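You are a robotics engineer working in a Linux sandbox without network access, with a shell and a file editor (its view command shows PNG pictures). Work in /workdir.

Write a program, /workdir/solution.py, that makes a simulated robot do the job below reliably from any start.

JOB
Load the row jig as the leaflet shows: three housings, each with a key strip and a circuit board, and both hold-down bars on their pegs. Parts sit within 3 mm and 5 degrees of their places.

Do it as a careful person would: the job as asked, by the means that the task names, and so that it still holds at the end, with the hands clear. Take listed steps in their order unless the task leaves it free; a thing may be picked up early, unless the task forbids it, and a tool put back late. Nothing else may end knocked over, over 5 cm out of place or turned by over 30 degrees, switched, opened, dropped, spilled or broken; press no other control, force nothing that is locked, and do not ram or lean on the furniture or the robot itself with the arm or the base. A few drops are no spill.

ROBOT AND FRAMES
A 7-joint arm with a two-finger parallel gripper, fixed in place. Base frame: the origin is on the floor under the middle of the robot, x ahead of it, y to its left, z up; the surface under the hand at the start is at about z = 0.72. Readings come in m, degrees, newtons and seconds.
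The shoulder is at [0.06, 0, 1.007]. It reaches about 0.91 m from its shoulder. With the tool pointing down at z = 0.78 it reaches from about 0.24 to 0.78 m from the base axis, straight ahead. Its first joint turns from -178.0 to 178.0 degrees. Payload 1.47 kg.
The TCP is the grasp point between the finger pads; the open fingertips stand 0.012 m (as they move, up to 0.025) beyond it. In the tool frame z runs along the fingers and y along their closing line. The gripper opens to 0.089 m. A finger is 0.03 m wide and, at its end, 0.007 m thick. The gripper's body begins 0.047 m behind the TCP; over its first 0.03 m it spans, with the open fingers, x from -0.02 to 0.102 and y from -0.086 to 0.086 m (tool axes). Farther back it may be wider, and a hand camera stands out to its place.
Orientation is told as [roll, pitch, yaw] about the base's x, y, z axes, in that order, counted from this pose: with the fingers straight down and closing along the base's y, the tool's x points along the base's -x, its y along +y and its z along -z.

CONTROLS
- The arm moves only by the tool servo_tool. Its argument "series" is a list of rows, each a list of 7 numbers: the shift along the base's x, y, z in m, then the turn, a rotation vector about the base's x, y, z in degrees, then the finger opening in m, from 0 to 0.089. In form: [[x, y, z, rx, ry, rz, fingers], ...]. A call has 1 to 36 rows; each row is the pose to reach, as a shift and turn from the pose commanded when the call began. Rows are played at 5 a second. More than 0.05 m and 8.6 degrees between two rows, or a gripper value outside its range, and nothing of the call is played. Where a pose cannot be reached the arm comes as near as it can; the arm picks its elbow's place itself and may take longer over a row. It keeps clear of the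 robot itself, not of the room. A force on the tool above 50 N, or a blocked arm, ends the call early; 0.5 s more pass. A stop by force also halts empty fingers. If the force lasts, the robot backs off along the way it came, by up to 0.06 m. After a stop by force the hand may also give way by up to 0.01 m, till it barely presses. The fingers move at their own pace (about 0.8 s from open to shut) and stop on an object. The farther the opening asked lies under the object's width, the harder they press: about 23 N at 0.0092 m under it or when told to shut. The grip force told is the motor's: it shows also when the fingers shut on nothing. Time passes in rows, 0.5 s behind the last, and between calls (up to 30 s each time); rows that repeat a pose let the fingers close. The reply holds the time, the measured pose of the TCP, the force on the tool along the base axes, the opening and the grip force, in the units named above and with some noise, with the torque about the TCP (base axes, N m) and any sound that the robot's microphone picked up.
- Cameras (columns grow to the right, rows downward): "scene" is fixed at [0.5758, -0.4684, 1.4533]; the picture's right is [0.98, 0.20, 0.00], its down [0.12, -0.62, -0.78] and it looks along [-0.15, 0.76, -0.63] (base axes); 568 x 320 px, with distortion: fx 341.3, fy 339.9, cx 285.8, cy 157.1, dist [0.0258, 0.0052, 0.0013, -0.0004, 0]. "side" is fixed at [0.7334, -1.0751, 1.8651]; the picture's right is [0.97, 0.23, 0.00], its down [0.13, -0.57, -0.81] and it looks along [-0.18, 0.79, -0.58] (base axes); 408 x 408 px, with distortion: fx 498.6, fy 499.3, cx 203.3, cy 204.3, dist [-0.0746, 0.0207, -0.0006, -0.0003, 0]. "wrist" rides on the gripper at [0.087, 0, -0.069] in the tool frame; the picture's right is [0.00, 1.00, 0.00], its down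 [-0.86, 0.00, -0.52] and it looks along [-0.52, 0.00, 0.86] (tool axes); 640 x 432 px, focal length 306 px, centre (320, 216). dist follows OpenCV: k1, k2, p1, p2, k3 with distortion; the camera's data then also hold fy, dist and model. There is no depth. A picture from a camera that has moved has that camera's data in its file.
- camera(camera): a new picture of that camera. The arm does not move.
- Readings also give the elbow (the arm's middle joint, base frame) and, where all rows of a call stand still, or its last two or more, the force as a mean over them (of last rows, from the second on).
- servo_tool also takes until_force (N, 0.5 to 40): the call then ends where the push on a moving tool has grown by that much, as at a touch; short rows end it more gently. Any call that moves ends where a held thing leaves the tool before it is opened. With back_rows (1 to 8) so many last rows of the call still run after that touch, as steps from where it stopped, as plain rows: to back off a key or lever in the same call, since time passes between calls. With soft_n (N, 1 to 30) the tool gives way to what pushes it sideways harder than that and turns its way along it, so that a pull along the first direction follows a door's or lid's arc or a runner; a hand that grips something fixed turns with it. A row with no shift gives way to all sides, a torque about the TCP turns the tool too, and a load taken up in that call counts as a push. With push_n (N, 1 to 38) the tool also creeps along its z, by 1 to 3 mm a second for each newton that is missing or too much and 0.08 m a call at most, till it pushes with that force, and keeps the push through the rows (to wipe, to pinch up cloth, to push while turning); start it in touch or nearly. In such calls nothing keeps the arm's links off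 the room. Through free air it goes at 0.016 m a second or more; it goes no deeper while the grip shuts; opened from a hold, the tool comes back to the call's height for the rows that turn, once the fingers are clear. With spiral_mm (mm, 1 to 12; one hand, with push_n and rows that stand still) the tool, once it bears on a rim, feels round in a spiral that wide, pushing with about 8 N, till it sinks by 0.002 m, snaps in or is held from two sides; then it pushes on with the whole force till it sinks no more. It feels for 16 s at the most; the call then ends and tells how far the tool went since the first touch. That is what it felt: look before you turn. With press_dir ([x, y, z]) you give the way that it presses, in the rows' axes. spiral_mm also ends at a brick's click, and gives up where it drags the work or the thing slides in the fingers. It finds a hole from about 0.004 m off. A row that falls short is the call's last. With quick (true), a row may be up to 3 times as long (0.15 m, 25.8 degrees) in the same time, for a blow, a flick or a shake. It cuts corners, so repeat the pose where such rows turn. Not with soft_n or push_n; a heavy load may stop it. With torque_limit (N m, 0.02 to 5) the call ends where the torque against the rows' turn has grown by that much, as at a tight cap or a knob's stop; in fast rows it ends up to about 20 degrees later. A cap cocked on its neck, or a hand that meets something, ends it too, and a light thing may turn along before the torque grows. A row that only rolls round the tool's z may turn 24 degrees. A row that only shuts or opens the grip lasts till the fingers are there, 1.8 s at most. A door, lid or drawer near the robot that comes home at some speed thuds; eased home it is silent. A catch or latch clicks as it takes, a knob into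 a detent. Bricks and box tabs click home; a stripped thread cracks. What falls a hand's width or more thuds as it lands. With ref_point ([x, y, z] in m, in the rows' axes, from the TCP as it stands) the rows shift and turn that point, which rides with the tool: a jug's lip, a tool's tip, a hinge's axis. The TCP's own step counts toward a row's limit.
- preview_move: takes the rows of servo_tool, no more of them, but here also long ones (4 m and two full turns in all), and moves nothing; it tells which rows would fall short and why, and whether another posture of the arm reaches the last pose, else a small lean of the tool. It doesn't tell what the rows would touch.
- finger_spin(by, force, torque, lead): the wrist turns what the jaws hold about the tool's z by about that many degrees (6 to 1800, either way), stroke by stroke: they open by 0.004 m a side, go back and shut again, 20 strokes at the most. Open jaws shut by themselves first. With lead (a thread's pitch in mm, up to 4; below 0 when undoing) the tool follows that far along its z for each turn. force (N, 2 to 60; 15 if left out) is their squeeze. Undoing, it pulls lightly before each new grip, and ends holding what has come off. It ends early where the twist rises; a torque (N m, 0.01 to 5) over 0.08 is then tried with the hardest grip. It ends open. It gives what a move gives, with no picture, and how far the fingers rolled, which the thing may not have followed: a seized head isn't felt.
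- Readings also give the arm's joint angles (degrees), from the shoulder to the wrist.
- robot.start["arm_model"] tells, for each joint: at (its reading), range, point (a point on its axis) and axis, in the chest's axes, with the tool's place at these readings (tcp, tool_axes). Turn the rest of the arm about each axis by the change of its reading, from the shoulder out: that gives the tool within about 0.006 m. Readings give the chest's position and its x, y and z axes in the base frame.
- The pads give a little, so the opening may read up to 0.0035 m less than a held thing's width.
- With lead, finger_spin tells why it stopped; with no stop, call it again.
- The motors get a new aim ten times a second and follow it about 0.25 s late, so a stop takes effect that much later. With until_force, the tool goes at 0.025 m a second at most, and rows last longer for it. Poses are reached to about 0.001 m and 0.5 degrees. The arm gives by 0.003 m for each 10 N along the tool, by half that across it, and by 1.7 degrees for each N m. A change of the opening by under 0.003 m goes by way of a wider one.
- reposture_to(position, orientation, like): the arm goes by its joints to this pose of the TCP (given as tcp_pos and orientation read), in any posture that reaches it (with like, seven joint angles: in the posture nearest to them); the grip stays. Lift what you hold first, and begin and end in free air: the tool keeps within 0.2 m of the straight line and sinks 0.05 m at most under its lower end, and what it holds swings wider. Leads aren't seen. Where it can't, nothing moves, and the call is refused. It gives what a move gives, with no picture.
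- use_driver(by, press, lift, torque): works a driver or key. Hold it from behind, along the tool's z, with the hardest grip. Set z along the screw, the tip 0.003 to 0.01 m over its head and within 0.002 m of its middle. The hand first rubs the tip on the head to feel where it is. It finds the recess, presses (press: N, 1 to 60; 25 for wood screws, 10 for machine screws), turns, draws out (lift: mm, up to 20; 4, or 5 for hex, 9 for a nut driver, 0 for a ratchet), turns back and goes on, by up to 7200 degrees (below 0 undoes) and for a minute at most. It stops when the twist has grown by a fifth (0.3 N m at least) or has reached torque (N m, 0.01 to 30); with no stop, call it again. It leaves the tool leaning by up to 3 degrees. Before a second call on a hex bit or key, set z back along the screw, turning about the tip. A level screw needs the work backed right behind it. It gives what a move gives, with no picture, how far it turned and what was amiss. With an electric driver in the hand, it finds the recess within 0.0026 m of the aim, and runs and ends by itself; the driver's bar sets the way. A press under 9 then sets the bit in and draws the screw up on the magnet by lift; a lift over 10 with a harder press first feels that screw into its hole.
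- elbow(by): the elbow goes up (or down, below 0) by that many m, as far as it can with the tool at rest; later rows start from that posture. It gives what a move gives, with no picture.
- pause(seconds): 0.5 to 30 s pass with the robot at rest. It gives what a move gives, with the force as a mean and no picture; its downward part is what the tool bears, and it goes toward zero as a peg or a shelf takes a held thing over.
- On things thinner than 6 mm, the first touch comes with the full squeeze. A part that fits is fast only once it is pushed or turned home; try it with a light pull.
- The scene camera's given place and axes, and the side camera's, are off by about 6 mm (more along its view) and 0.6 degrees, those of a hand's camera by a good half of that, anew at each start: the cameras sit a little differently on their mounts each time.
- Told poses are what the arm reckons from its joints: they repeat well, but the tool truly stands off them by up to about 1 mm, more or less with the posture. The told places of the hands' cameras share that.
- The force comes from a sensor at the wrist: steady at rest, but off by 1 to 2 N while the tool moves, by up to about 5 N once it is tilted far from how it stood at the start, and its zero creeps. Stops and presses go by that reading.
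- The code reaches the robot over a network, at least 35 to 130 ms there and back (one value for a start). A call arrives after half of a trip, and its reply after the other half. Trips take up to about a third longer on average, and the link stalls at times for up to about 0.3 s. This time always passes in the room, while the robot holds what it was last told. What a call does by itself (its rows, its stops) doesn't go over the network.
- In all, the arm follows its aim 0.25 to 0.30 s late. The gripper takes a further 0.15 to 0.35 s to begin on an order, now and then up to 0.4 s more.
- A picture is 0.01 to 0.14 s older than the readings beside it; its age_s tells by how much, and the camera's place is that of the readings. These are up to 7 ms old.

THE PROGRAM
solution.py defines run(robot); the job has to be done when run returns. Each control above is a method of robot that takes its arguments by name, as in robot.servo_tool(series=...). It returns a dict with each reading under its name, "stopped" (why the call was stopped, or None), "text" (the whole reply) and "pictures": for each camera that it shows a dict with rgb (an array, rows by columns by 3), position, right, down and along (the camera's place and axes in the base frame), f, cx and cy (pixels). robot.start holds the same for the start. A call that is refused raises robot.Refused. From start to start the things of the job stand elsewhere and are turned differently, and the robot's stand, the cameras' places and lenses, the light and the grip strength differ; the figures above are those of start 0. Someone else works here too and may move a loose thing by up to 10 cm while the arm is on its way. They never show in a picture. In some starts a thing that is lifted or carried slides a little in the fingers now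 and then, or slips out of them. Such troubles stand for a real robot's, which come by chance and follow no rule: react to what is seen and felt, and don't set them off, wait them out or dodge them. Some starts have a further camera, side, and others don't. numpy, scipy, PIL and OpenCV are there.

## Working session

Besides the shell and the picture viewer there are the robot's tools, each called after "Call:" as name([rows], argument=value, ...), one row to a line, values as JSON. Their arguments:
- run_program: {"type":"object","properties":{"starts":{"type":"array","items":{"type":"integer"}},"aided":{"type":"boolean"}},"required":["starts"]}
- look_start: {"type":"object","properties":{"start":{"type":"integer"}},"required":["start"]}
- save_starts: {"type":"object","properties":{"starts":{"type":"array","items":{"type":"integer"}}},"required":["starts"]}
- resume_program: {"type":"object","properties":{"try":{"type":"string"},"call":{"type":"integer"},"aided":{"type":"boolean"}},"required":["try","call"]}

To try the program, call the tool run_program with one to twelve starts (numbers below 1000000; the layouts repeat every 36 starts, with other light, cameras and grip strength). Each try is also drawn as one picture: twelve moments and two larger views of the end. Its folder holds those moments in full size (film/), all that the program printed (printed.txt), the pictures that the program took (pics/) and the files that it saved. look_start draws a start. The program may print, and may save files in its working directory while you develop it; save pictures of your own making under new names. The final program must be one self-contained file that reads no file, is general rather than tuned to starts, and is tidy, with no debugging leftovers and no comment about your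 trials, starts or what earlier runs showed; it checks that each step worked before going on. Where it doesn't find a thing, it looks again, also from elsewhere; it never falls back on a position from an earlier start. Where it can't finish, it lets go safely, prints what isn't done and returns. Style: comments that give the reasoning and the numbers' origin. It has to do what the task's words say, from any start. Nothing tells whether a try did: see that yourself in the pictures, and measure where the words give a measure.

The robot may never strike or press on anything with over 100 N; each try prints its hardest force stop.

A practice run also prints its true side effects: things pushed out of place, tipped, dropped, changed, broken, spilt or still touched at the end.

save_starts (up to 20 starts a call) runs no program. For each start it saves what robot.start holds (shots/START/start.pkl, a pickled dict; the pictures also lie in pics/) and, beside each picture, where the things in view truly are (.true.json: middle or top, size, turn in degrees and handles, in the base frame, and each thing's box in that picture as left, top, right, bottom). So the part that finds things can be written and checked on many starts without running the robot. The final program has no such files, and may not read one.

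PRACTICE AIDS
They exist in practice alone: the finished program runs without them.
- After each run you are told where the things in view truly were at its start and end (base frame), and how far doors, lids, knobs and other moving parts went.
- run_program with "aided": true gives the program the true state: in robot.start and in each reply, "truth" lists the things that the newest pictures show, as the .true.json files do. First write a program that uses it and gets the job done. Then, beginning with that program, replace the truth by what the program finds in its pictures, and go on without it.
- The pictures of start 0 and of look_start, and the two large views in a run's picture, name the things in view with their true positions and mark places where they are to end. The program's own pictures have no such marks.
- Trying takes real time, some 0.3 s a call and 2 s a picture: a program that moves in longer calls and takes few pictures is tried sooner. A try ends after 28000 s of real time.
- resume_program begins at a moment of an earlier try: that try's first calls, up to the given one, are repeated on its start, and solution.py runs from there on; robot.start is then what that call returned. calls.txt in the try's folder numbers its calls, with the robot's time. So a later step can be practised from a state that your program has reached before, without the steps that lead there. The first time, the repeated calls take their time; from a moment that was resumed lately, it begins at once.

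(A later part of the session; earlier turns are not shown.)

```bash
cd /workdir; cat dev/arm.py; cat dev/trace.py; cat dev/mk.sh; cat dev/pics.py; cat dev/state.py
```

```text
# ---------------------------------------------------------------- the arm

OPEN = 0.089
SHOULDER = np.array([0.06, 0, 1.007])
ABOVE_ALL = BENCH + 0.12        # the TCP's height at which the fingers pass over a bar on top of the pegs


def azimuth(T):
    return np.arctan2(T[1, 3] - SHOULDER[1], T[0, 3] - SHOULDER[0])


def stretch(T):
    """How far the wrist is from the shoulder, as a share of the straight arm's 0.649 m.
    By the arm's model the wrist lies 0.247 m behind the TCP and 0.076 m beside the tool's axis."""
    flange = T[:3, 3] - 0.247 * T[:3, 2] - SHOULDER
    along = flange @ T[:3, 2]
    return np.hypot(along, np.linalg.norm(flange - along * T[:3, 2]) - 0.076) / 0.649


def roll_joint(T):
    """The last joint's angle for a tool that points down, with the elbow upright."""
    return wrap(azimuth(T) - yaw_of(T))


def raised(T, by):
    return flat(0, 0, by) @ T


def leg(A, B, step):
    """Poses along the straight way from A to B, at most `step` and 8 degrees apart."""
    shift, turn = B[:3, 3] - A[:3, 3], turn_of(B @ inv(A))
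    count = int(max(np.linalg.norm(shift) / step, np.linalg.norm(turn) / (8 * DEG))) + 1
    return [pose(A[:3, 3] + share * shift, share * turn) @ pose(turn=turn_of(A))
            for share in np.arange(1, count + 1) / count]


def halfway(A, B):
    """The middle between two tool poses, turning the way on which the last joint stays in its range."""
    turn = wrap(azimuth(B) - azimuth(A)) - (roll_joint(B) - roll_joint(A))
    return pose((A[:3, 3] + B[:3, 3]) / 2, (0, 0, turn / 2)) @ pose(turn=turn_of(A))


def eye_pose(point, heading, height, slant):
    """The tool pose at which the camera sees the point from `height` away, leaning by `slant`
    toward `heading`. The tool's x points that way too; at a slant of 31 degrees the tool is upright."""
    camera = (flat(*point, heading) @ pose(turn=(0, slant, 0)) @ flat(0, 0, height, -np.pi / 2)
              @ pose(turn=(np.pi, 0, 0)))
    return camera @ inv(MOUNT)


class Arm:
    """Moves the tool to poses in the base frame, and keeps the newest readings."""

    def __init__(self, robot):
        self.robot = robot
        self.grip = OPEN
        self.fix, self.gain = np.eye(4), np.ones(3)
        self.note(robot.start)

    def note(self, reply):
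        self.tool = pose(reply['tcp_pos'], Rotation.from_euler('xyz', reply['orientation'], True).as_rotvec()) @ DOWN
        self.opening = reply['opening']
        self.joints = np.array(reply['joint angles'])
        self.stopped = reply['stopped']

    def move(self, *targets, grip=None, step=0.04, hold=2, **options):
        """Goes along straight legs, `step` a row, and tells whether it got there.
        Rows count from the measured pose, so a lag of the joints behind their aim cancels."""
        self.grip = self.grip if grip is None else float(np.clip(grip, 0, OPEN))
        path = [self.tool]
        for target in targets:
            path += leg(path[-1], target, step)
        while len(path) > 1:
            start, part, path = path[0], path[1:34], path[33:]
            part += [part[-1]] * (hold if len(path) < 2 else 0)
            rows = [[*(T[:3, 3] - start[:3, 3]), *(turn_of(T @ inv(start)) / DEG), self.grip] for T in part]
            self.note(self.robot.servo_tool(series=np.array(rows).tolist(), **options))
            if self.stopped:
                return False
        return apart(self.tool, targets[-1])[0] < 5 * MM

    def settle(self, T, points, within):
        """Nudges the tool until these points of it are within so much, sideways, of where T has them.
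        Each move misses by a few tenths of a millimetre of its own, so only a share of the miss is made up."""
        for _ in range(5):
            if np.linalg.norm((apply(self.tool, points) - apply(T, points))[:, :2], axis=1).max() < within:
                break
            miss = inv(self.tool) @ T
            self.move(self.tool @ pose(0.7 * miss[:3, 3], 0.7 * turn_of(miss)))

    def fingers(self, opening):
        self.move(self.tool, grip=opening, hold=0)

    def swing(self, T):
        """Goes through free air by the joints, into the posture with the elbow upright."""
        like = [azimuth(T) / DEG, 0, 0, 110, 0, 70, roll_joint(T) / DEG]
        orientation = Rotation.from_matrix((T @ inv(DOWN))[:3, :3]).as_euler('xyz', True)
        self.note(self.robot.reposture_to(position=T[:3, 3].tolist(), orientation=orientation.tolist(),
                                          like=np.array(like).tolist()))
        self.note(self.robot.pause(seconds=0.5))

    def travel(self, T, grip=OPEN):
        """Takes the empty hand up, across above everything on the bench, and down to T."""
        start, end = (raised(P, max(0, ABOVE_ALL - P[2, 3])) for P in (self.tool, T))
        if start[2, 3] > self.tool[2, 3] + 0.02:
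            self.move(start, hold=0)
        if abs(self.joints[2]) > 30:        # the elbow has wandered off to one side
            self.note(self.robot.elbow(by=0.2))
        if self.move(halfway(start, end), end, T, grip=grip):
            return True
        # The arm has wound itself up on the way. A swing may sink by 0.05 m, so it is made that much higher.
        self.move(raised(self.tool, max(0, ABOVE_ALL + 0.05 - self.tool[2, 3])), hold=0)
        try:
            self.swing(raised(end, max(0, ABOVE_ALL + 0.05 - end[2, 3])))
        except self.robot.Refused:
            return False
        return self.move(T)

    def look(self):
        return View(self.robot.camera(camera='wrist')['pictures']['wrist'], self.opening, self.fix, self.gain)


# ======== dev tracing ========
import builtins, pickle, time as _time
_calls = [0]
_job = [None]
def log(*a):
    with open('log.txt', 'a') as f: f.write('[%d] ' % _calls[0] + ' '.join(map(str, a)) + '\n')
def print(*a):
    log('PRINT', *a)
def show(T):
    return ' '.join('%.1f' % v for v in np.r_[T[:3,3]*1000, Rotation.from_matrix(T[:3,:3]).as_euler('xyz',degrees=True)])
def loc(T):
    j = _job[0].jig
    return '(' + show(T if j is None else inv(j) @ T) + ')'
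def wrapm(cls, name, before=None, after=None):
    f = getattr(cls, name)
    def g(self, *a, **k):
        t = _time.process_time()
        if before: before(self, *a, **k)
        r = f(self, *a, **k)
        if after: after(self, r, _time.process_time() - t, *a, **k)
        return r
    setattr(cls, name, g)
_last = [None]
def _note(self, r, t, reply):
    _last[0] = reply
    if reply['stopped']: log('    STOP', reply['stopped'][:70], 'F', reply['contact_force'], 'g', reply['opening'], 'J', reply['joint angles'])
wrapm(Arm, 'note', after=_note)
class _R:
    def __init__(self, r): self._r = r; self.start = r.start; self.Refused = r.Refused
    def __getattr__(self, n):
        f = getattr(self._r, n)
        def g(**k):
            _calls[0] += 1
            r = f(**k)
            if n == 'elbow': log('    elbow J3', _last[0]['joint angles'][2], '->', r['joint angles'][2], r['stopped'])
            if n == 'camera':
                _pics.append(dict(call=_calls[0], opening=_job[0].arm.opening, truth=r.get('truth')))
            return r
        return g
_pics = []
def _state(self):
    return dict(jig=self.jig, fix=self.arm.fix, gain=self.arm.gain, parts=[(p.kind.name, p.pose, p.seat, p.doubt) for p in self.parts],
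                homes=[(k.name, T) for k, T in self.homes], held=self.held, width=self.width, call=_calls[0], npic=len(_pics))
_states = []
wrapm(Arm, 'swing', before=lambda s, T: log('    swing', 'J', s.joints.tolist()))
wrapm(Job, 'find_jig', after=lambda s, r, t: log('jig', r, r and show(s.jig), 'fix', show(s.arm.fix), s.arm.gain.round(2), 'cpu %.1f' % t))
def _scan0(s, kind, views, centre, half, heights, count):
    _states.append(dict(_state(s), what='scan', kind=kind.name, n=len(views), centre=centre, half=half, heights=heights))
def _scan(s, r, t, kind, views, centre, *a):
    log('  scan', kind.name, 'cpu %.1f' % t, [loc(p.pose) for p in s.parts if p.kind is kind and not p.seat])
wrapm(Job, 'scan', _scan0, _scan)
_refit = refit
_verbose = [False]
def refit(shape, guess, views, slack, good, tries):
    f = _refit(shape, guess, views, slack, good, tries)
    if _verbose[0]: log('      fit %.2f seen %.2f' % (f.score, f.seen), loc(f.pose), 'd', show(inv(guess) @ f.pose))
    return f
def _on(*a, **k): _verbose[0] = True
def _off(*a, **k): _verbose[0] = False
for _n in ('recheck', 'inspect', 'pick'): wrapm(Job, _n, _on)
wrapm(Job, 'scan', _off)
wrapm(Job, 'recheck', before=lambda s, p: log('  recheck', p.kind.name, loc(p.pose)))
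wrapm(Job, 'inspect', before=lambda s: log('inspect'))
wrapm(Job, 'sweep', before=lambda s, k, thorough: log('sweep', thorough))
def _fill0(s, seat):
    log('FILL', seat.name, 't', _last[0]['time_s']); _states.append(dict(_state(s), what='fill', seat=seat.name))
wrapm(Job, 'fill', _fill0, lambda s, r, t, seat: log('DONE', seat.name, r, r and show(inv(s.place_of(seat)) @ s.part_in(seat.name).pose)))
def _pick0(s, p, place): _states.append(dict(_state(s), what='pick'))
wrapm(Job, 'pick', _pick0)
wrapm(Job, 'choose_grip', after=lambda s, r, t, p, place: log('  grip', loc(p.pose), tuple(r[0])[:5], show(r[1] @ DOWN), 'short %.1f' % (r[2] * 1000), 'stretch %.3f' % stretch(p.pose @ r[1])))
def _watch0(s, p): _verbose[0] = False; s._h = s.held
def _watch(s, r, t, p): log('    watch', bool(r), loc(p.pose), 'slide', show(inv(s._h) @ s.held), 'g', s.arm.opening, 'J3,7', s.arm.joints[[2, 6]].tolist())
wrapm(Job, 'watch', _watch0, _watch)
wrapm(Job, 'put', after=lambda s, r, t, p, seat: log('  put', r, show(inv(s.place_of(seat)) @ p.pose)))
wrapm(Job, 'lay_aside', before=lambda s, p: log('  LAY ASIDE'))
wrapm(Job, 'press_home', before=lambda s, p, place: log('  PRESS', show(inv(place) @ p.pose)))
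_run = run
def run(robot):
    init = Job.__init__
    def i(self, r): init(self, r); _job[0] = self
    Job.__init__ = i
    try:
        _run(_R(robot))
    finally:
        log('end t', _last[0]['time_s'], 'cpu %.0f' % _time.process_time())
        builtins.print([l for l in open('log.txt') if 'PRINT' in l][-1:])
        pickle.dump(dict(states=_states, pics=_pics, end=_state(_job[0])), open('trace.pkl', 'wb'))
#!/bin/sh
cd /workdir/dev
cat core.py arm.py job.py "$@" > ../solution.py && python3 -m py_compile ../solution.py && wc -l ../solution.py
# helpers: the views of a traced run
import glob,pickle,sys
sys.path.insert(0,'/workdir/dev')
exec(open('/workdir/dev/core.py').read()+open('/workdir/dev/arm.py').read()+open('/workdir/dev/job.py').read())
import geo
np.set_printoptions(suppress=True,linewidth=200)
def show(T): return np.r_[T[:3,3]*1000, Rotation.from_matrix(T[:3,:3]).as_euler('xyz',degrees=True)].round(1)
class Run:
    def __init__(s,name):
        s.d=glob.glob(f'/workdir/runs/{name}')[0]; s.t=pickle.load(open(s.d+'/trace.pkl','rb'))
        s.files=[f[:-4] for f in sorted(glob.glob(s.d+'/pics/*_wrist.png'),key=lambda f:int(f.split('/')[-1].split('_')[0]))]
        s.files=s.files[len(s.files)-len(s.t['pics']):]
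        s.calls=[p['call'] for p in s.t['pics']]; e=s.t['end']; s.J,s.fix,s.gain=e['jig'],e['fix'],e['gain']
    def index(s,call): return max(i for i,c in enumerate(s.calls) if c<=call)
    def view(s,i): return View(geo.load(s.files[i]),s.t['pics'][i]['opening'],s.fix,s.gain)
    def views(s,call,n=1): i=s.index(call); return [s.view(k) for k in range(i-n+1,i+1)]
def draw(view, items, scale=2, gain=1.0):
    im=np.clip(view.rgb*gain,0,255).astype(np.uint8)[...,::-1]
    im=cv2.resize(im,None,fx=scale,fy=scale,interpolation=cv2.INTER_CUBIC)
    for shape,T in items:
        pts,normal,found,clear,_=match_edges(shape,T,view,1.5,FINE)
        for p,n,f,c in zip(view.project(apply(T,pts)),normal,found,clear):
            ok=c>0.3 and np.linalg.norm(p-f)<1
            q=(p+0.5)*scale-0.5; t=np.array([-n[1],n[0]])*2.5
            cv2.line(im,tuple(np.int32((q-t)*16)),tuple(np.int32((q+t)*16)),(0,255,255) if ok else (255,0,255),1,cv2.LINE_AA,4)
    return im
def crop(view,P,half=110,scale=2.2,gain=1.4,items=()):
    im=draw(view,items,scale,gain); u,v=(view.project(np.array(P)[None])[0]*scale).astype(int); h=int(half*scale)
    im=cv2.copyMakeBorder(im,h,h,h,h,0); u=np.clip(u,0,im.shape[1]-2*h); v=np.clip(v,0,im.shape[0]-2*h)
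    return im[v:v+2*h,u:u+2*h].copy()
def sheet(ims,cols,out='/workdir/view/a.png'):
    ims=list(ims)
    while len(ims)%cols: ims.append(ims[0]*0)
    cv2.imwrite(out,np.vstack([np.hstack(ims[i:i+cols]) for i in range(0,len(ims),cols)]))
if __name__=='__main__':
    # pics.py run:call[:u,v] ...
    ims=[]
    for a in sys.argv[1:]:
        a=a.split(':'); r=Run(a[0]); v=r.views(int(a[1]))[0]
        im=crop(v,apply(r.J,np.array([*map(float,a[2].split(',')),20])*MM)) if len(a)>2 else draw(v,[],0.8,1.25)
        cv2.putText(im,':'.join(a[:2]),(5,15),0,0.5,(0,255,255),1); ims.append(im)
    sheet(ims,min(3,len(ims)))
# usage: state.py run call -> prints a python snippet that rebuilds the job at that call
import sys,pickle,numpy as np
t=pickle.load(open(f'/workdir/runs/{sys.argv[1]}/trace.pkl','rb')); call=int(sys.argv[2])
s=[s for s in t['states']+[t['end']] if s['call']<=call][-1]
L=lambda T:'np.array(%s)'%np.round(T,7).tolist()
print(f'''
# state at call {s['call']} ({s.get('what')})
def restore(robot):
    job = Job(robot); K = {{k.name: k for k in KINDS}}
    job.jig = {L(s['jig'])}; job.arm.fix = {L(s['fix'])}; job.arm.gain = {L(s['gain'])}
    job.homes = [{', '.join('(K[%r], %s)'%(k,L(T)) for k,T in s['homes'])}]
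    job.arm.grip = job.arm.opening''')
for k,T,seat,doubt in s['parts']:
    print(f"    p = Part(K[{k!r}], {L(T)}); p.seat, p.doubt = {seat!r}, {doubt}; job.parts.append(p)")
print('    return job')
```

```bash
cd /workdir; cut -c1-200 runs/018_start3/log.txt | head -150
```

```text
[8] jig True 389.3 360.7 719.8 -0.0 -0.0 -45.0 fix -1.3 2.5 1.6 0.4 0.4 0.1 [0.88 0.87 0.93] cpu 0.6
[8] sweep False
[20]   scan housing cpu 3.6 ['(-314.1 -126.1 -0.1 0.0 -0.0 4.9)', '(-300.5 112.4 -0.3 0.3 -0.2 -0.2)', '(-311.0 -4.1 -0.0 -0.0 -0.2 -6.6)']
[20]   scan key strip cpu 2.6 ['(253.7 149.7 10.7 1.9 -0.0 -0.3)', '(248.9 82.2 10.5 0.0 0.2 -0.1)', '(251.3 115.8 10.5 -1.0 -0.3 178.9)']
[20]   scan circuit board cpu 3.0 ['(248.3 -52.4 16.7 -0.8 -0.4 0.6)', '(249.4 25.7 16.9 0.6 0.5 -1.3)', '(247.4 -130.7 15.8 -0.6 -0.7 -1.4)']
[20]   scan hold-down bar cpu 0.8 ['(358.7 5.0 -0.8 1.6 -0.0 90.9)', '(410.0 27.5 -0.7 0.2 0.1 93.5)']
[20] FILL front housing t 35.5
[20]   grip (-314.1 -126.1 -0.1 0.0 -0.0 4.9) (0, 0, 3, 0, 69.5) 0.0 0.0 21.6 0.0 -0.0 -0.0 short 0.0 stretch 0.645
[22]       fit 0.82 seen 0.89 (-314.0 -126.1 0.2 0.1 -0.1 4.9) d 0.1 -0.0 0.3 0.0 -0.0 0.0
[27]     watch True (-314.2 -126.1 19.7 -0.3 -0.3 4.8) slide -0.1 -0.5 -0.5 -0.2 -0.2 -0.1 g 0.0692 J3,7 [14.6, -44.1]
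[29]     watch True (-0.6 -88.1 37.2 -0.2 -0.3 0.1) slide 0.0 0.0 -0.1 0.0 -0.1 -0.1 g 0.0692 J3,7 [7.3, -85.3]
[31]     watch True (-0.7 -88.1 32.4 -0.2 -0.3 0.0) slide 0.1 0.0 -0.1 0.0 -0.0 -0.0 g 0.0692 J3,7 [7.3, -85.1]
[32]     STOP stopped in row 7: the force on the tool changed by as much as was aske F [0.0, 0.3, -1.0] g 0.0692 J [40.7, 11.5, 7.1, 143.6, -3.1, 24.7, -84.6]
[33]     watch True (0.1 -86.7 18.4 0.2 -0.2 -0.2) slide 0.0 0.0 -0.0 0.0 -0.0 -0.0 g 0.0692 J3,7 [7.1, -84.6]
[38]     watch True (-0.2 -88.1 32.2 0.0 -0.1 0.1) slide 0.0 0.0 -0.0 0.0 -0.0 -0.0 g 0.0692 J3,7 [7.7, -85.6]
[40]     watch True (-0.0 -87.8 10.3 -0.2 -0.1 0.1) slide 0.0 0.0 -0.0 0.0 -0.0 -0.0 g 0.0692 J3,7 [7.3, -84.6]
[40]   put True -0.0 0.2 0.1 -0.2 -0.1 0.1
[42]   recheck housing (0.0 -88.0 10.2 -0.0 0.0 -0.0)
[49]       fit 0.80 seen 2.69 (-0.4 -87.4 10.0 0.3 0.0 0.2) d -0.4 0.6 -0.2 0.3 0.0 0.2
[49] DONE front housing True -0.4 0.6 -0.2 0.3 0.0 0.2
[49] FILL middle housing t 84.2
[49]   grip (-311.0 -4.1 -0.0 -0.0 -0.2 -6.6) (0, 0, 3, 0, 69.5) 0.0 0.0 21.6 0.0 -0.0 -0.0 short 0.0 stretch 0.790
[51]       fit 0.82 seen 0.89 (-311.2 -4.0 0.1 0.0 -0.2 -6.6) d -0.2 0.1 0.1 0.0 0.0 0.0
[56]     watch True (-311.5 -4.7 20.2 -0.6 -0.2 -6.7) slide 0.0 -0.5 -0.0 -0.1 0.1 0.1 g 0.0695 J3,7 [6.4, -45.0]
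[58]     watch True (0.3 -0.2 37.1 -0.3 0.0 0.1) slide 0.0 0.0 -0.1 0.0 0.1 0.0 g 0.0695 J3,7 [2.8, -85.9]
[62]     watch True (-0.3 -0.2 33.2 -0.3 -0.1 0.0) slide 0.1 0.0 -0.1 0.1 -0.2 -0.1 g 0.0695 J3,7 [2.9, -85.7]
[63]     STOP stopped in row 10: the force on the tool changed by as much as was ask F [-0.4, -0.3, 0.3] g 0.0695 J [44.8, 24.7, 2.9, 124.1, -2.5, 31.4, -85.4]
[64]     watch True (-0.3 0.5 10.0 -0.2 -0.2 -0.0) slide 0.0 0.0 -0.0 -0.1 -0.1 -0.0 g 0.0695 J3,7 [2.9, -85.4]
[64]   put True -0.3 0.5 -0.2 -0.2 -0.2 -0.0
[66]   recheck housing (0.0 0.0 10.2 -0.0 0.0 -0.0)
[73]       fit 0.84 seen 2.70 (-0.6 0.5 10.0 0.5 -0.1 0.0) d -0.6 0.5 -0.2 0.5 -0.1 0.0
[73] DONE middle housing True -0.6 0.5 -0.2 0.5 -0.1 0.0
[73] FILL back housing t 115.3
[73]   grip (-300.5 112.4 -0.3 0.3 -0.2 -0.2) (0, 0, 3, 0, 69.5) 0.0 0.0 21.6 0.0 -0.0 -0.0 short 0.0 stretch 0.933
[75]       fit 0.81 seen 0.89 (-300.8 112.8 -0.0 0.3 -0.2 -0.2) d -0.3 0.4 0.3 0.0 -0.0 0.1
[80]     watch True (-301.0 112.8 20.1 0.1 -0.2 -0.2) slide 0.2 -0.5 -0.1 -0.2 0.2 -0.1 g 0.0692 J3,7 [2.2, -60.2]
[82]     watch True (-0.9 88.2 37.0 -0.1 -0.1 -0.2) slide -0.0 -0.0 0.0 -0.1 0.0 -0.0 g 0.0692 J3,7 [0.2, -87.1]
[89]     watch True (-0.2 88.9 32.9 -0.0 -0.1 0.3) slide -0.0 -0.0 0.0 -0.0 -0.0 0.0 g 0.0692 J3,7 [0.4, -87.6]
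[93]     watch True (-0.5 88.2 32.2 0.0 -0.1 -0.2) slide -0.0 0.0 0.0 0.0 -0.0 -0.0 g 0.0692 J3,7 [0.3, -87.1]
[95]     watch True (0.1 88.3 10.2 -0.1 -0.1 0.2) slide 0.0 -0.0 -0.0 -0.1 -0.0 0.0 g 0.0692 J3,7 [-1.0, -88.3]
[95]   put True 0.1 0.3 0.0 -0.1 -0.1 0.2
[97]   recheck housing (0.0 88.0 10.2 -0.0 0.0 -0.0)
[104]       fit 0.87 seen 2.69 (0.0 88.0 9.6 0.3 -0.1 0.3) d 0.0 0.0 -0.6 0.3 -0.1 0.3
[104] DONE back housing True 0.0 0.0 -0.6 0.3 -0.1 0.3
[104] inspect
[110]       fit 0.86 seen 2.63 (-0.4 -88.9 10.2 -0.2 0.3 -0.1) d 0.0 -1.5 0.2 -0.6 0.2 -0.3
[110]       fit 0.83 seen 2.89 (-0.6 -0.8 10.0 0.5 0.1 0.0) d -0.0 -1.2 -0.0 0.0 0.1 0.0
[110]       fit 0.84 seen 2.37 (-0.1 88.0 9.9 0.3 -0.0 0.3) d -0.1 0.0 0.3 0.0 0.1 0.0
[110] FILL front key strip t 160.4
[110]   grip (248.9 82.2 10.5 0.0 0.2 -0.1) (0, 0, 1.5, 0, 16) 0.0 0.0 26.5 0.0 -0.0 180.0 short 0.0 stretch 0.829
[112]       fit 0.91 seen 1.00 (248.6 82.7 10.5 0.0 0.2 -0.1) d -0.3 0.5 -0.0 0.0 -0.1 -0.0
[117]     watch True (249.0 83.1 30.6 0.1 -0.1 -0.1) slide 0.1 0.2 0.2 0.0 -0.1 -0.1 g 0.016 J3,7 [-19.3, 58.1]
[119]     watch True (-0.2 -67.7 43.8 0.1 -0.1 -0.0) slide 0.1 0.0 0.2 0.0 0.0 0.0 g 0.016 J3,7 [-13.3, 90.1]
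[122]     watch True (-0.5 -67.2 33.2 -0.6 -0.1 -0.0) slide 0.2 0.0 0.2 0.0 -0.1 -0.0 g 0.016 J3,7 [-16.3, 88.3]
[124]     watch True (-0.4 -67.2 29.4 0.1 -0.3 -0.0) slide 0.1 0.0 0.2 0.0 -0.1 0.0 g 0.016 J3,7 [-16.2, 88.2]
[124]   put True -0.1 0.6 15.7 0.1 -0.3 0.0
[126]   recheck key strip (-0.3 -67.7 13.7 0.0 0.0 -0.1)
[133]       fit 0.95 seen 3.00 (0.0 -67.7 13.3 0.6 -0.3 -0.0) d 0.3 0.0 -0.4 0.6 -0.3 0.1
[133] DONE front key strip True 0.3 0.0 -0.4 0.6 -0.3 0.1
[133] FILL middle key strip t 193.1
[133]   grip (251.3 115.8 10.5 1.0 0.3 -1.1) (0, 0, 1.5, 0, 16) 0.0 0.0 26.5 0.0 -0.0 180.0 short 0.0 stretch 0.872
[135]       fit 0.90 seen 1.00 (250.7 116.1 10.5 1.0 0.2 -1.2) d -0.6 0.3 -0.0 0.0 -0.1 -0.1
[140]     watch True (250.5 116.4 31.0 1.0 0.2 -1.0) slide -0.0 0.2 0.2 -0.0 0.0 -0.1 g 0.016 J3,7 [-8.3, 65.5]
[142]     watch True (-0.5 21.2 45.6 0.0 0.1 0.0) slide 0.1 -0.0 0.2 -0.0 -0.1 0.1 g 0.016 J3,7 [-3.9, 90.7]
[144]     watch True (-0.2 20.3 35.8 -0.8 -1.0 -0.0) slide 0.9 -0.0 1.2 -0.5 -0.7 -0.1 g 0.016 J3,7 [-4.0, 91.1]
[146]     watch True (-1.5 20.3 30.8 0.1 -0.1 -0.0) slide -0.0 0.0 -0.0 -0.1 0.0 0.0 g 0.016 J3,7 [-3.4, 90.1]
[146]   put True -0.9 -0.1 17.1 0.1 -0.1 -0.1
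[148]   recheck key strip (-0.6 20.4 13.7 -0.0 0.0 0.0)
[155]       fit 0.95 seen 3.00 (-1.7 19.8 19.5 -0.4 -0.1 -0.2) d -1.1 -0.6 5.8 -0.4 -0.1 -0.2
[155]   PRESS -1.1 -0.6 5.8 -0.4 -0.1 -0.2
[157]     STOP stopped in row 13: the force on the tool changed by as much as was ask F [-0.3, -0.3, 0.3] g 0.0 J [34.7, 25.2, 13.2, 119.8, -9.3, 35.7, -80.5]
[159]     STOP stopped in row 3: it sank and bears again, or is held from two sides;  F [-0.6, -0.5, 0.4] g 0.0 J [34.6, 25.8, 13.1, 120.2, -10.1, 34.8, -80.5]
[160]   recheck key strip (-1.7 19.8 19.5 -0.4 -0.1 -0.2)
[167]       fit 0.96 seen 3.00 (-0.0 22.1 12.9 1.0 -0.0 -0.2) d 1.7 2.4 -6.6 1.5 0.1 0.0
[167] DONE middle key strip True 0.6 1.7 -0.8 1.0 -0.0 -0.2
[167] FILL back key strip t 244.5
[167]   grip (253.7 149.7 10.7 1.9 -0.0 -0.3) (0, 0, 1.5, 0, 16) 0.0 0.0 26.5 0.0 -0.0 180.0 short 0.0 stretch 0.915
[169]       fit 0.94 seen 1.00 (253.2 150.0 10.7 1.9 -0.1 -0.3) d -0.5 0.3 0.1 0.0 -0.0 -0.0
[174]     watch True (253.6 150.4 31.3 1.8 -0.0 -0.5) slide 0.3 0.3 -0.0 -0.1 0.0 -0.1 g 0.016 J3,7 [-20.4, 60.2]
[176]     watch True (-1.0 108.8 44.7 -0.2 -0.0 0.3) slide 0.1 -0.0 0.2 -0.0 0.0 -0.0 g 0.016 J3,7 [-20.7, 81.4]
[179]     watch True (-0.2 109.0 34.3 -0.3 -0.1 0.3) slide 0.1 0.0 0.1 -0.1 -0.1 -0.0 g 0.016 J3,7 [-20.2, 81.1]
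[181]     watch True (-0.3 109.1 29.5 0.3 -0.2 0.3) slide 0.1 0.0 0.1 -0.0 -0.1 0.0 g 0.016 J3,7 [-20.1, 80.9]
[181]   put True -0.0 -0.1 15.8 0.3 -0.2 0.0
[183]   recheck key strip (-0.2 109.2 13.7 0.0 0.0 0.3)
[187]     elbow J3 -34.3 -> -22.7 None
[191]       fit 0.98 seen 3.00 (-0.2 109.1 13.2 2.1 -0.3 0.4) d -0.0 -0.2 -0.5 2.1 -0.3 0.1
[191] DONE back key strip True -0.0 -0.2 -0.5 2.1 -0.3 0.1
[191] inspect
[197]       fit 0.98 seen 2.61 (-0.0 -67.8 13.1 -0.4 -0.0 -0.0) d -0.0 -0.1 -0.1 -1.0 0.3 -0.0
[197]       fit 0.98 seen 3.00 (-0.1 22.5 13.1 2.5 -0.4 -0.2) d -0.1 0.3 0.2 1.5 -0.4 -0.0
[197]       fit 0.98 seen 2.52 (-0.3 109.6 13.1 4.3 -0.2 0.3) d -0.1 0.5 -0.1 2.2 0.1 -0.1
[197] FILL back key strip t 283.8
[197]   recheck key strip (-0.3 109.6 13.1 4.3 -0.2 0.3)
[203]       fit 0.96 seen 3.00 (-0.5 109.2 12.6 3.3 -0.4 0.4) d -0.2 -0.4 -0.5 -0.9 -0.2 0.2
[203] DONE back key strip True -0.3 -0.0 -1.1 3.3 -0.4 0.1
[203] inspect
[209]       fit 0.97 seen 2.60 (0.0 -67.8 13.1 -0.8 -0.3 0.0) d 0.0 -0.0 0.0 -0.4 -0.3 0.0
[209]       fit 0.97 seen 3.00 (-0.1 22.6 13.2 3.1 -0.4 -0.2) d -0.0 0.1 0.0 0.5 -0.1 0.1
[209]       fit 0.98 seen 2.52 (-0.3 109.6 13.2 4.6 -0.1 0.3) d 0.1 0.4 0.6 1.3 0.3 -0.1
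[209] FILL middle key strip t 296.5
[209]   recheck key strip (-0.1 22.6 13.2 3.1 -0.4 -0.2)
[215]       fit 0.95 seen 2.98 (0.0 22.3 13.4 2.1 -0.5 -0.1) d 0.2 -0.3 0.2 -0.9 -0.1 0.1
[215] DONE middle key strip True 0.6 1.9 -0.3 2.1 -0.5 -0.1
[215] FILL back key strip t 302.9
[215]   recheck key strip (-0.3 109.6 13.2 4.6 -0.1 0.3)
[221]       fit 0.97 seen 3.00 (-0.3 109.4 13.2 4.4 -0.2 0.4) d 0.1 -0.3 -0.0 -0.2 -0.1 0.1
[221]   PRESS -0.0 0.1 -0.5 4.4 -0.2 0.1
[223]     STOP stopped in row 12: the force on the tool changed by as much as was ask F [-0.1, 0.0, 0.1] g 0.0 J [29.8, 41.1, 20.6, 95.6, -18.5, 46.8, -76.5]
[225]   recheck key strip (-0.3 109.4 13.2 4.4 -0.2 0.4)
[229]     elbow J3 31.9 -> 19.3 None
[233]       fit 0.97 seen 3.00 (-0.4 109.3 13.0 4.1 -0.2 0.0) d -0.1 -0.1 -0.2 -0.4 0.1 -0.4
[233]   PRESS -0.2 0.0 -0.7 4.1 -0.2 -0.3
[235]     STOP stopped in row 12: the force on the tool changed by as much as was ask F [-0.2, -0.4, 0.6] g 0.0 J [38.4, 39.6, 10.5, 95.9, -9.5, 45.5, -82.4]
[237]   recheck key strip (-0.4 109.3 13.0 4.1 -0.2 0.0)
[244]       fit 0.97 seen 3.00 (-0.5 109.0 13.4 4.1 -0.1 0.1) d -0.1 -0.3 0.5 -0.0 0.1 0.0
[244]   PRESS -0.2 -0.3 -0.3 4.1 -0.1 -0.2
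[246]     STOP stopped in row 13: the force on the tool changed by as much as was ask F [-0.2, -0.2, 0.6] g 0.0 J [38.3, 39.5, 10.5, 96.1, -9.0, 45.3, -82.4]
[248]   recheck key strip (-0.5 109.0 13.4 4.1 -0.1 0.1)
[255]       fit 0.99 seen 3.00 (-0.4 109.3 12.9 4.1 -0.1 0.1) d 0.1 0.3 -0.5 0.0 -0.0 0.0
[255]   PRESS -0.1 0.0 -0.8 4.1 -0.1 -0.2
[257]     STOP stopped in row 12: the force on the tool changed by as much as was ask F [-0.3, -0.5, 0.5] g 0.0 J [38.3, 39.5, 10.5, 96.1, -9.5, 45.2, -82.2]
[259]   recheck key strip (-0.4 109.3 12.9 4.1 -0.1 0.1)
[266]       fit 0.97 seen 3.00 (-0.0 109.3 12.6 4.3 -0.1 0.1) d 0.3 0.0 -0.3 0.2 0.1 -0.0
[266]   PRESS 0.2 0.0 -1.1 4.3 -0.1 -0.2
[268]     STOP stopped in row 12: the force on the tool changed by as much as was ask F [-0.1, -0.3, 0.5] g 0.0 J [38.3, 39.5, 10.3, 96.2, -9.1, 45.0, -82.6]
[270]   recheck key strip (-0.0 109.3 12.6 4.3 -0.1 0.1)
[277]       fit 0.96 seen 3.00 (-0.3 108.9 13.2 4.2 -0.1 -0.1) d -0.2 -0.4 0.7 -0.1 -0.1 -0.2
[277]   PRESS -0.0 -0.4 -0.5 4.2 -0.1 -0.4
[279]     STOP stopped in row 13: the force on the tool changed by as much as was ask F [-0.2, -0.3, 0.4] g 0.0 J [38.9, 39.6, 9.8, 95.9, -8.7, 45.5, -82.8]
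[281]   recheck key strip (-0.3 108.9 13.2 4.2 -0.1 -0.1)
[288]       fit 0.98 seen 3.00 (-0.0 109.0 12.9 4.5 -0.0 0.3) d 0.2 0.1 -0.3 0.3 0.1 0.4
[288]   PRESS 0.2 -0.2 -0.8 4.5 -0.0 0.0
[290]     STOP stopped in row 12: the force on the tool changed by as much as was ask F [-0.2, -0.5, 0.3] g 0.0 J [39.0, 39.6, 9.6, 95.8, -8.8, 45.5, -82.8]
[292]   recheck key strip (-0.0 109.0 12.9 4.5 -0.0 0.3)
[299]       fit 0.98 seen 3.00 (-0.3 109.0 13.0 4.6 -0.0 0.2) d -0.3 -0.0 0.1 0.1 -0.0 -0.1
[299]   PRESS -0.1 -0.3 -0.7 4.6 -0.0 -0.1
[303]     STOP stopped in row 12: the force on the tool changed by as much as was ask F [-0.2, -0.4, 0.3] g 0.0 J [38.7, 39.2, 9.9, 96.7, -8.8, 44.7, -82.9]
[305]   recheck key strip (-0.3 109.0 13.0 4.6 -0.0 0.2)
[312]       fit 0.98 seen 3.00 (-0.2 109.5 13.1 4.6 -0.0 0.1) d 0.2 0.5 0.0 0.0 -0.0 -0.2
[312]   PRESS 0.0 0.2 -0.6 4.6 -0.0 -0.2
[314]     STOP stopped in row 13: the force on the tool changed by as much as was ask F [-0.2, -0.5, 0.6] g 0.0 J [39.0, 39.5, 9.6, 96.1, -8.8, 45.1, -82.6]
[316]   recheck key strip (-0.2 109.5 13.1 4.6 -0.0 0.1)
[323]       fit 0.97 seen 3.00 (-0.3 109.0 13.0 4.7 -0.1 0.4) d -0.1 -0.5 -0.0 0.1 -0.0 0.3
[323]   PRESS -0.1 -0.3 -0.7 4.7 -0.1 0.1
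[325]     STOP stopped in row 13: the force on the tool changed by as much as was ask F [0.3, -0.1, 0.4] g 0.0 J [39.0, 39.4, 9.7, 96.2, -8.8, 45.0, -82.5]
[327]   recheck key strip (-0.3 109.0 13.0 4.7 -0.1 0.4)
[334]       fit 0.98 seen 3.00 (-0.2 109.2 12.7 4.4 -0.1 0.1) d 0.1 0.2 -0.3 -0.4 -0.0 -0.2
[334]   PRESS -0.0 -0.1 -1.0 4.4 -0.1 -0.2
[336]     STOP stopped in row 12: the force on the tool changed by as much as was ask F [0.3, -0.3, 0.4] g 0.0 J [39.0, 39.4, 9.7, 96.1, -8.8, 45.2, -82.6]
[338]   recheck key strip (-0.2 109.2 12.7 4.4 -0.1 0.1)
```

```bash
cd /workdir; for s in 5 6; do echo == $s; sed -n '/FILL front key/,$p' runs/018_start$s/log.txt | cut -c1-170 | head -75; done
```

```text
== 5
[110] FILL front key strip t 170.7
[110]   grip (258.4 90.7 10.9 0.4 0.0 -1.7) (0, 0, 1.5, 0, 16) 0.0 0.0 26.5 0.0 -0.0 180.0 short 0.0 stretch 0.808
[112]       fit 0.94 seen 1.00 (258.6 91.2 11.0 0.4 0.0 -1.7) d 0.2 0.5 0.1 0.0 -0.0 0.0
[117]     watch True (258.3 92.1 30.9 0.4 -0.2 -1.4) slide 0.0 0.3 0.1 -0.0 -0.2 0.2 g 0.0161 J3,7 [-18.2, 53.2]
[119]     watch True (-0.2 -66.4 44.8 -0.3 0.1 -0.1) slide 0.1 0.0 0.2 -0.0 -0.0 -0.0 g 0.0161 J3,7 [-10.1, 84.8]
[123]     watch True (-0.2 -66.1 33.7 0.1 -0.1 -0.4) slide 0.1 0.0 0.1 0.0 -0.0 -0.1 g 0.0161 J3,7 [-9.8, 84.7]
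[125]     watch True (-0.2 -66.0 29.2 0.2 -0.2 0.1) slide 0.1 0.0 0.1 0.0 -0.1 0.0 g 0.0161 J3,7 [-9.6, 83.9]
[125]   put True -0.0 0.8 15.5 0.2 -0.2 0.3
[127]   recheck key strip (-0.2 -66.8 13.7 0.0 0.0 -0.2)
[134]       fit 0.95 seen 3.00 (-0.0 -66.1 13.1 0.8 -0.3 0.1) d 0.2 0.7 -0.6 0.8 -0.3 0.3
[134] DONE front key strip True 0.2 0.7 -0.6 0.8 -0.3 0.3
[134] FILL middle key strip t 205.9
[134]   grip (261.7 123.9 10.9 0.2 -0.0 -2.9) (0, 0, 1.5, 0, 16) 0.0 0.0 26.5 0.0 -0.0 180.0 short 0.0 stretch 0.857
[136]       fit 0.95 seen 1.00 (262.2 124.4 11.1 0.2 -0.0 -2.8) d 0.4 0.6 0.2 0.0 -0.0 0.1
[141]     watch True (262.1 124.5 31.2 0.1 0.0 -3.0) slide 0.1 0.3 0.2 0.0 0.2 0.2 g 0.0161 J3,7 [-2.9, 64.5]
[143]     watch True (0.1 21.0 44.8 0.1 0.1 0.2) slide 0.1 0.0 0.2 0.0 -0.0 0.0 g 0.0161 J3,7 [4.2, 88.1]
[145]     watch True (0.1 20.5 34.2 0.1 0.0 0.1) slide 0.1 0.0 0.1 0.0 -0.1 -0.0 g 0.0161 J3,7 [4.1, 88.3]
[147]     watch True (0.0 21.1 29.5 -0.1 -0.3 0.2) slide 0.1 0.0 0.1 0.0 -0.1 -0.0 g 0.0161 J3,7 [4.0, 88.7]
[147]   put True 0.1 0.6 15.8 -0.1 -0.3 0.2
[149]   recheck key strip (-0.1 20.5 13.7 0.0 0.0 -0.0)
[156]       fit 0.81 seen 3.00 (-0.0 18.5 16.5 -15.5 -0.2 0.1) d 0.1 -1.9 2.8 -15.5 -0.2 0.1
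[156]   PRESS 0.1 -1.9 2.8 -15.5 -0.2 0.1
[158]     STOP stopped in row 11: the force on the tool changed by as much as was ask F [0.0, 0.2, 0.6] g 0.0 J [35.2, 17.8, 6.1, 130.6, -3.8, 31.8, 89.3]
[161]   recheck key strip (-0.0 18.5 16.5 -15.5 -0.2 0.1)
[168]       fit 0.88 seen 3.00 (-0.8 17.9 16.7 -21.9 -0.1 0.0) d -0.8 -0.7 0.1 -6.4 0.1 -0.0
[168]   PRESS -0.7 -2.6 3.0 -21.9 -0.1 0.0
[171]     STOP stopped in row 11: the force on the tool changed by as much as was ask F [-0.1, 0.2, 0.6] g 0.0 J [33.6, 18.1, 7.8, 130.4, -4.8, 32.0, 90.0]
[174]   recheck key strip (-0.8 17.9 16.7 -21.9 -0.1 0.0)
[181]       fit 0.88 seen 3.00 (1.1 16.1 17.4 -25.2 -0.1 -0.4) d 1.9 -1.9 -0.1 -3.2 0.1 -0.4
[181]   PRESS 1.2 -4.4 3.7 -25.2 -0.1 -0.4
[183]     STOP stopped in row 11: the force on the tool changed by as much as was ask F [0.3, -0.2, 0.5] g 0.0 J [31.9, 17.6, 9.3, 131.0, -5.2, 31.6, 90.0]
[185]   recheck key strip (1.1 16.1 17.4 -25.2 -0.1 -0.4)
[192]       fit 0.90 seen 3.00 (0.8 15.5 17.4 -25.6 -0.3 -0.0) d -0.4 -0.6 -0.3 -0.5 -0.4 0.3
[192]   PRESS 0.8 -5.0 3.7 -25.6 -0.3 -0.0
[194]     STOP stopped in row 11: the force on the tool changed by as much as was ask F [0.3, -0.2, 0.2] g 0.0 J [30.0, 17.9, 11.1, 130.8, -6.0, 31.9, 90.4]
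[196]   recheck key strip (0.8 15.5 17.4 -25.6 -0.3 -0.0)
[203]       fit 0.88 seen 3.00 (0.7 15.5 17.4 -25.6 -0.2 -0.1) d -0.1 0.0 -0.0 0.0 0.2 0.0
[203]   PRESS 0.8 -5.0 3.7 -25.6 -0.2 -0.1
[206]     STOP stopped in row 10: the force on the tool changed by as much as was ask F [0.5, 0.0, 0.1] g 0.0 J [28.2, 17.9, 12.8, 131.0, -7.1, 31.7, 91.7]
[208]   recheck key strip (0.7 15.5 17.4 -25.6 -0.2 -0.1)
[215]       fit 0.88 seen 3.00 (0.2 15.6 17.2 -25.2 -0.2 -0.1) d -0.5 0.2 -0.1 0.5 -0.0 -0.0
[215]   PRESS 0.3 -4.9 3.5 -25.2 -0.2 -0.1
[217]     STOP stopped in row 10: the force on the tool changed by as much as was ask F [0.3, 0.0, 0.1] g 0.0 J [27.0, 18.1, 14.2, 130.8, -8.4, 32.0, 92.3]
[219]   recheck key strip (0.2 15.6 17.2 -25.2 -0.2 -0.1)
[226]       fit 0.88 seen 3.00 (0.0 15.9 17.0 -24.6 -0.2 0.0) d -0.2 0.4 -0.0 0.6 -0.1 0.1
[226]   PRESS 0.1 -4.5 3.3 -24.6 -0.2 0.0
[229]     STOP stopped in row 11: the force on the tool changed by as much as was ask F [0.1, 0.0, -0.2] g 0.0 J [25.8, 18.0, 15.3, 131.0, -9.2, 31.8, 93.1]
[231]   recheck key strip (0.0 15.9 17.0 -24.6 -0.2 0.0)
[238]       fit 0.87 seen 3.00 (0.1 16.0 17.0 -23.7 -0.0 -0.0) d 0.1 0.1 -0.0 0.9 0.2 0.0
[238]   PRESS 0.2 -4.4 3.3 -23.7 -0.0 -0.0
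[241]     STOP stopped in row 10: the force on the tool changed by as much as was ask F [0.0, 0.0, 0.2] g 0.0 J [24.5, 18.4, 16.6, 130.6, -9.9, 32.3, 93.9]
[243]   recheck key strip (0.1 16.0 17.0 -23.7 -0.0 -0.0)
[250]       fit 0.86 seen 3.00 (-0.0 16.1 16.9 -23.7 -0.2 -0.0) d -0.2 0.1 -0.0 0.0 -0.1 -0.1
[250]   PRESS 0.0 -4.4 3.2 -23.7 -0.2 -0.0
[254]     STOP stopped in row 11: the force on the tool changed by as much as was ask F [0.2, -0.2, -0.2] g 0.0 J [23.6, 18.5, 17.5, 130.7, -10.5, 32.1, 94.1]
[256]   recheck key strip (-0.0 16.1 16.9 -23.7 -0.2 -0.0)
[263]       fit 0.83 seen 3.00 (-0.2 16.3 16.7 -23.2 -0.2 -0.0) d -0.1 0.3 -0.1 0.4 -0.0 0.0
[263]   PRESS -0.1 -4.2 3.0 -23.2 -0.2 -0.0
[266]     STOP stopped in row 11: the force on the tool changed by as much as was ask F [0.0, 0.2, 0.2] g 0.0 J [22.8, 18.7, 18.3, 130.4, -11.1, 32.6, 94.3]
[268]   recheck key strip (-0.2 16.3 16.7 -23.2 -0.2 -0.0)
[275]       fit 0.83 seen 3.00 (-0.4 16.6 16.2 -21.6 0.1 -0.0) d -0.3 0.5 -0.3 1.7 0.2 0.1
[275]   PRESS -0.4 -3.8 2.5 -21.6 0.1 -0.0
[277]     STOP stopped in row 11: the force on the tool changed by as much as was ask F [0.3, -0.2, 0.3] g 0.0 J [22.0, 18.6, 19.0, 130.8, -11.3, 31.8, 94.6]
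[279]   recheck key strip (-0.4 16.6 16.2 -21.6 0.1 -0.0)
[286]       fit 0.85 seen 3.00 (-0.4 16.6 16.6 -22.2 -0.1 -0.0) d 0.0 -0.2 0.4 -0.7 -0.1 -0.1
[286]   PRESS -0.3 -3.9 2.9 -22.2 -0.1 0.0
[288]     STOP stopped in row 11: the force on the tool changed by as much as was ask F [0.3, -0.1, 0.1] g 0.0 J [21.5, 18.8, 19.6, 130.6, -12.2, 32.1, 95.3]
[290]   recheck key strip (-0.4 16.6 16.6 -22.2 -0.1 -0.0)
[297]       fit 0.84 seen 3.00 (-0.2 16.6 17.1 -22.5 -0.2 -0.0) d 0.2 -0.1 0.4 -0.2 -0.1 -0.1
[297]   PRESS -0.1 -3.8 3.4 -22.5 -0.2 -0.0
[299]     STOP stopped in row 12: the force on the tool changed by as much as was ask F [0.4, 0.0, -0.3] g 0.0 J [20.9, 18.9, 20.2, 130.6, -12.2, 32.2, 95.1]
[301] DONE middle key strip False False
[302] PRINT Not in place: middle key strip, back key strip, front circuit board, middle circuit board, back circuit board, left hold-down bar, right hold-down bar.
[302] end t 493.3 cpu 18
== 6
[124] FILL front key strip t 196.0
[124]   grip (263.4 78.2 11.0 1.1 -0.0 0.3) (0, 0, 1.5, 0, 16) 0.0 0.0 26.5 0.0 -0.0 180.0 short 0.0 stretch 0.737
[126]       fit 0.96 seen 1.00 (263.3 78.9 11.1 1.1 -0.0 0.2) d -0.1 0.7 0.1 0.0 -0.0 -0.1
[131]     watch True (263.0 79.2 31.8 1.1 0.0 -0.1) slide 0.1 0.2 0.1 -0.1 -0.1 0.0 g 0.0159 J3,7 [-12.6, 45.8]
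[133]     watch True (0.3 -68.5 44.3 -0.4 -0.3 0.4) slide 0.1 0.0 0.2 -0.1 -0.1 -0.1 g 0.0159 J3,7 [-2.4, 77.7]
[140]     watch True (0.4 -67.1 34.4 -0.2 -0.3 -0.1) slide 0.1 0.0 0.1 -0.1 -0.1 -0.0 g 0.0159 J3,7 [-2.4, 77.9]
[142]     watch True (-0.2 -68.4 30.8 0.1 -0.1 0.3) slide 0.1 -0.0 0.1 -0.1 -0.0 -0.0 g 0.0159 J3,7 [-2.6, 76.6]
[142]   put True -0.3 -1.0 17.1 0.1 -0.1 0.3
[144]   recheck key strip (0.2 -67.5 13.7 0.0 0.0 0.0)
[151]       fit 0.87 seen 2.83 (-0.2 -67.9 13.2 -0.3 -0.3 0.3) d -0.4 -0.4 -0.5 -0.3 -0.3 0.3
[151] DONE front key strip True -0.4 -0.4 -0.5 -0.3 -0.3 0.3
[151] FILL middle key strip t 231.2
[151]   grip (265.6 111.8 10.9 1.5 0.0 -0.7) (0, 0, 1.5, 0, 16) 0.0 0.0 26.5 0.0 -0.0 180.0 short 0.0 stretch 0.779
[153]       fit 0.96 seen 1.00 (265.2 112.2 11.0 1.5 0.0 -0.9) d -0.4 0.4 0.1 -0.0 -0.0 -0.2
[158]     watch True (265.1 112.3 30.6 1.5 -0.1 -1.1) slide 0.2 0.2 0.1 -0.1 0.3 -0.2 g 0.0159 J3,7 [-19.7, 44.5]
[160]     watch True (-0.3 20.6 44.7 -0.3 0.2 0.1) slide 0.1 -0.0 0.2 -0.1 -0.1 0.1 g 0.0159 J3,7 [-16.6, 77.5]
[162]     watch True (-0.9 20.4 34.7 -0.2 -0.3 0.1) slide 0.1 0.0 0.1 -0.1 -0.0 -0.0 g 0.0159 J3,7 [-16.4, 77.7]
[164]     watch True (-0.7 20.9 29.1 0.1 -0.1 0.1) slide 0.1 0.0 0.1 -0.1 -0.0 -0.0 g 0.0159 J3,7 [-16.0, 76.5]
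[164]   put True -0.1 0.1 15.4 0.1 -0.1 0.0
[166]   recheck key strip (-0.6 20.8 13.7 0.0 0.0 0.0)
[173]       fit 0.88 seen 3.00 (-0.9 18.3 16.9 -20.6 -0.3 0.1) d -0.3 -2.6 3.2 -20.6 -0.3 0.1
[173]   PRESS -0.3 -2.6 3.2 -20.6 -0.3 0.1
[176]     STOP stopped in row 12: the force on the tool changed by as much as was ask F [0.0, 0.3, 0.3] g 0.0 J [3.7, 9.3, -13.1, 143.9, 4.0, 27.2, 77.1]
[179]   recheck key strip (-0.9 18.3 16.9 -20.6 -0.3 0.1)
[186]       fit 0.89 seen 3.00 (0.6 17.3 17.4 -25.1 -0.2 -0.1) d 1.5 -1.1 0.2 -4.5 0.1 -0.1
[186]   PRESS 1.1 -3.5 3.7 -25.1 -0.2 -0.1
[188]     STOP stopped in row 11: the force on the tool changed by as much as was ask F [-0.2, 0.1, 0.3] g 0.0 J [1.3, 8.9, -11.0, 144.1, 3.4, 27.3, 77.4]
[191]   recheck key strip (0.6 17.3 17.4 -25.1 -0.2 -0.1)
[198]       fit 0.91 seen 3.00 (0.5 15.4 17.3 -26.9 -0.3 -0.0) d -0.1 -1.7 -0.9 -1.8 -0.1 -0.0
[198]   PRESS 1.1 -5.4 3.6 -26.9 -0.3 -0.1
[200]     STOP stopped in row 10: the force on the tool changed by as much as was ask F [-0.5, 0.4, 0.0] g 0.0 J [-0.3, 8.5, -9.5, 144.5, 2.7, 27.0, 78.1]
[202]   recheck key strip (0.5 15.4 17.3 -26.9 -0.3 -0.0)
[209]       fit 0.87 seen 3.00 (0.3 15.6 17.4 -26.3 -0.3 -0.0) d -0.2 0.1 0.2 0.6 -0.0 0.0
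[209]   PRESS 0.9 -5.2 3.7 -26.3 -0.3 -0.0
[211]     STOP stopped in row 11: the force on the tool changed by as much as was ask F [0.0, 0.2, 0.2] g 0.0 J [-2.1, 8.6, -7.8, 144.4, 2.9, 27.1, 77.7]
[213]   recheck key strip (0.3 15.6 17.4 -26.3 -0.3 -0.0)
[220]       fit 0.89 seen 3.00 (0.2 15.7 17.2 -25.9 -0.3 -0.0) d -0.1 0.1 -0.1 0.4 0.1 0.0
[220]   PRESS 0.8 -5.2 3.5 -25.9 -0.3 -0.1
[224]     STOP stopped in row 11: the force on the tool changed by as much as was ask F [-0.4, 0.1, 0.3] g 0.0 J [-3.6, 8.8, -6.3, 144.1, 1.5, 27.3, 79.1]
[226]   recheck key strip (0.2 15.7 17.2 -25.9 -0.3 -0.0)
[233]       fit 0.89 seen 3.00 (0.2 15.9 17.0 -25.4 -0.2 -0.0) d -0.1 0.3 -0.1 0.5 0.1 0.1
[233]   PRESS 0.8 -5.0 3.3 -25.4 -0.2 -0.0
[235]     STOP stopped in row 10: the force on the tool changed by as much as was ask F [-0.4, 0.1, 0.3] g 0.0 J [-5.6, 8.6, -4.3, 144.5, 1.1, 26.8, 79.5]
[237]   recheck key strip (0.2 15.9 17.0 -25.4 -0.2 -0.0)
[244]       fit 0.88 seen 3.00 (0.1 15.9 17.3 -24.9 -0.3 -0.0) d -0.1 -0.1 0.3 0.4 -0.1 -0.1
[244]   PRESS 0.7 -4.9 3.6 -24.9 -0.3 -0.0
[247]     STOP stopped in row 11: the force on the tool changed by as much as was ask F [-0.3, -0.1, 0.5] g 0.0 J [-6.6, 8.6, -3.4, 144.5, 0.7, 26.8, 79.6]
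[249]   recheck key strip (0.1 15.9 17.3 -24.9 -0.3 -0.0)
[256]       fit 0.89 seen 3.00 (0.0 16.1 16.9 -24.6 -0.2 -0.0) d -0.1 0.3 -0.3 0.3 0.1 0.1
[256]   PRESS 0.6 -4.7 3.2 -24.6 -0.2 -0.0
[258]     STOP stopped in row 11: the force on the tool changed by as much as was ask F [-0.3, 0.4, -0.1] g 0.0 J [-7.5, 8.7, -2.5, 144.2, 0.5, 27.4, 79.6]
[260]   recheck key strip (0.0 16.1 16.9 -24.6 -0.2 -0.0)
[267]       fit 0.88 seen 3.00 (-0.1 16.3 17.0 -24.1 -0.3 0.0) d -0.1 0.1 0.2 0.5 -0.1 -0.0
[267]   PRESS 0.5 -4.5 3.3 -24.1 -0.3 -0.0
[270]     STOP stopped in row 11: the force on the tool changed by as much as was ask F [-0.4, 0.2, 0.1] g 0.0 J [-8.7, 8.8, -1.4, 144.1, 0.7, 27.4, 79.1]
[272]   recheck key strip (-0.1 16.3 17.0 -24.1 -0.3 0.0)
[279]       fit 0.85 seen 3.00 (-0.2 16.4 16.7 -23.9 -0.1 0.0) d -0.1 0.2 -0.3 0.2 0.1 0.0
[279]   PRESS 0.4 -4.5 3.0 -23.9 -0.1 -0.0
[281]     STOP stopped in row 10: the force on the tool changed by as much as was ask F [-0.1, 0.4, 0.0] g 0.0 J [-9.7, 8.7, -0.4, 144.3, -0.2, 27.1, 79.9]
[283]   recheck key strip (-0.2 16.4 16.7 -23.9 -0.1 0.0)
[290]       fit 0.88 seen 3.00 (-0.1 16.5 16.8 -23.6 -0.3 -0.0) d 0.1 0.0 0.1 0.3 -0.1 -0.1
[290]   PRESS 0.5 -4.4 3.1 -23.6 -0.3 -0.1
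[292]     STOP stopped in row 11: the force on the tool changed by as much as was ask F [-0.3, 0.1, 0.2] g 0.0 J [-10.5, 8.6, 0.3, 144.5, -0.2, 26.6, 79.9]
[294]   recheck key strip (-0.1 16.5 16.8 -23.6 -0.3 -0.0)
[301]       fit 0.84 seen 3.00 (-0.3 16.7 16.6 -22.9 -0.2 -0.0) d -0.2 0.3 -0.1 0.8 0.1 0.1
[301]   PRESS 0.3 -4.2 2.9 -22.9 -0.2 -0.0
[303]     STOP stopped in row 11: the force on the tool changed by as much as was ask F [-0.3, 0.1, 0.3] g 0.0 J [-11.3, 8.8, 1.2, 144.2, -0.5, 27.1, 80.4]
[305]   recheck key strip (-0.3 16.7 16.6 -22.9 -0.2 -0.0)
[312]       fit 0.83 seen 3.00 (-0.1 16.9 17.3 -22.7 -0.5 -0.0) d 0.2 -0.1 0.7 0.2 -0.3 -0.1
[312]   PRESS 0.5 -4.0 3.6 -22.7 -0.5 -0.1
[314]     STOP stopped in row 11: the force on the tool changed by as much as was ask F [0.1, 0.1, 0.4] g 0.0 J [-12.0, 8.8, 1.8, 144.2, -0.5, 27.0, 80.2]
[316] DONE middle key strip False False
[317] PRINT Not in place: middle key strip, back key strip, front circuit board, middle circuit board, back circuit board, left hold-down bar, right hold-down bar.
[317] end t 502.9 cpu 20
```

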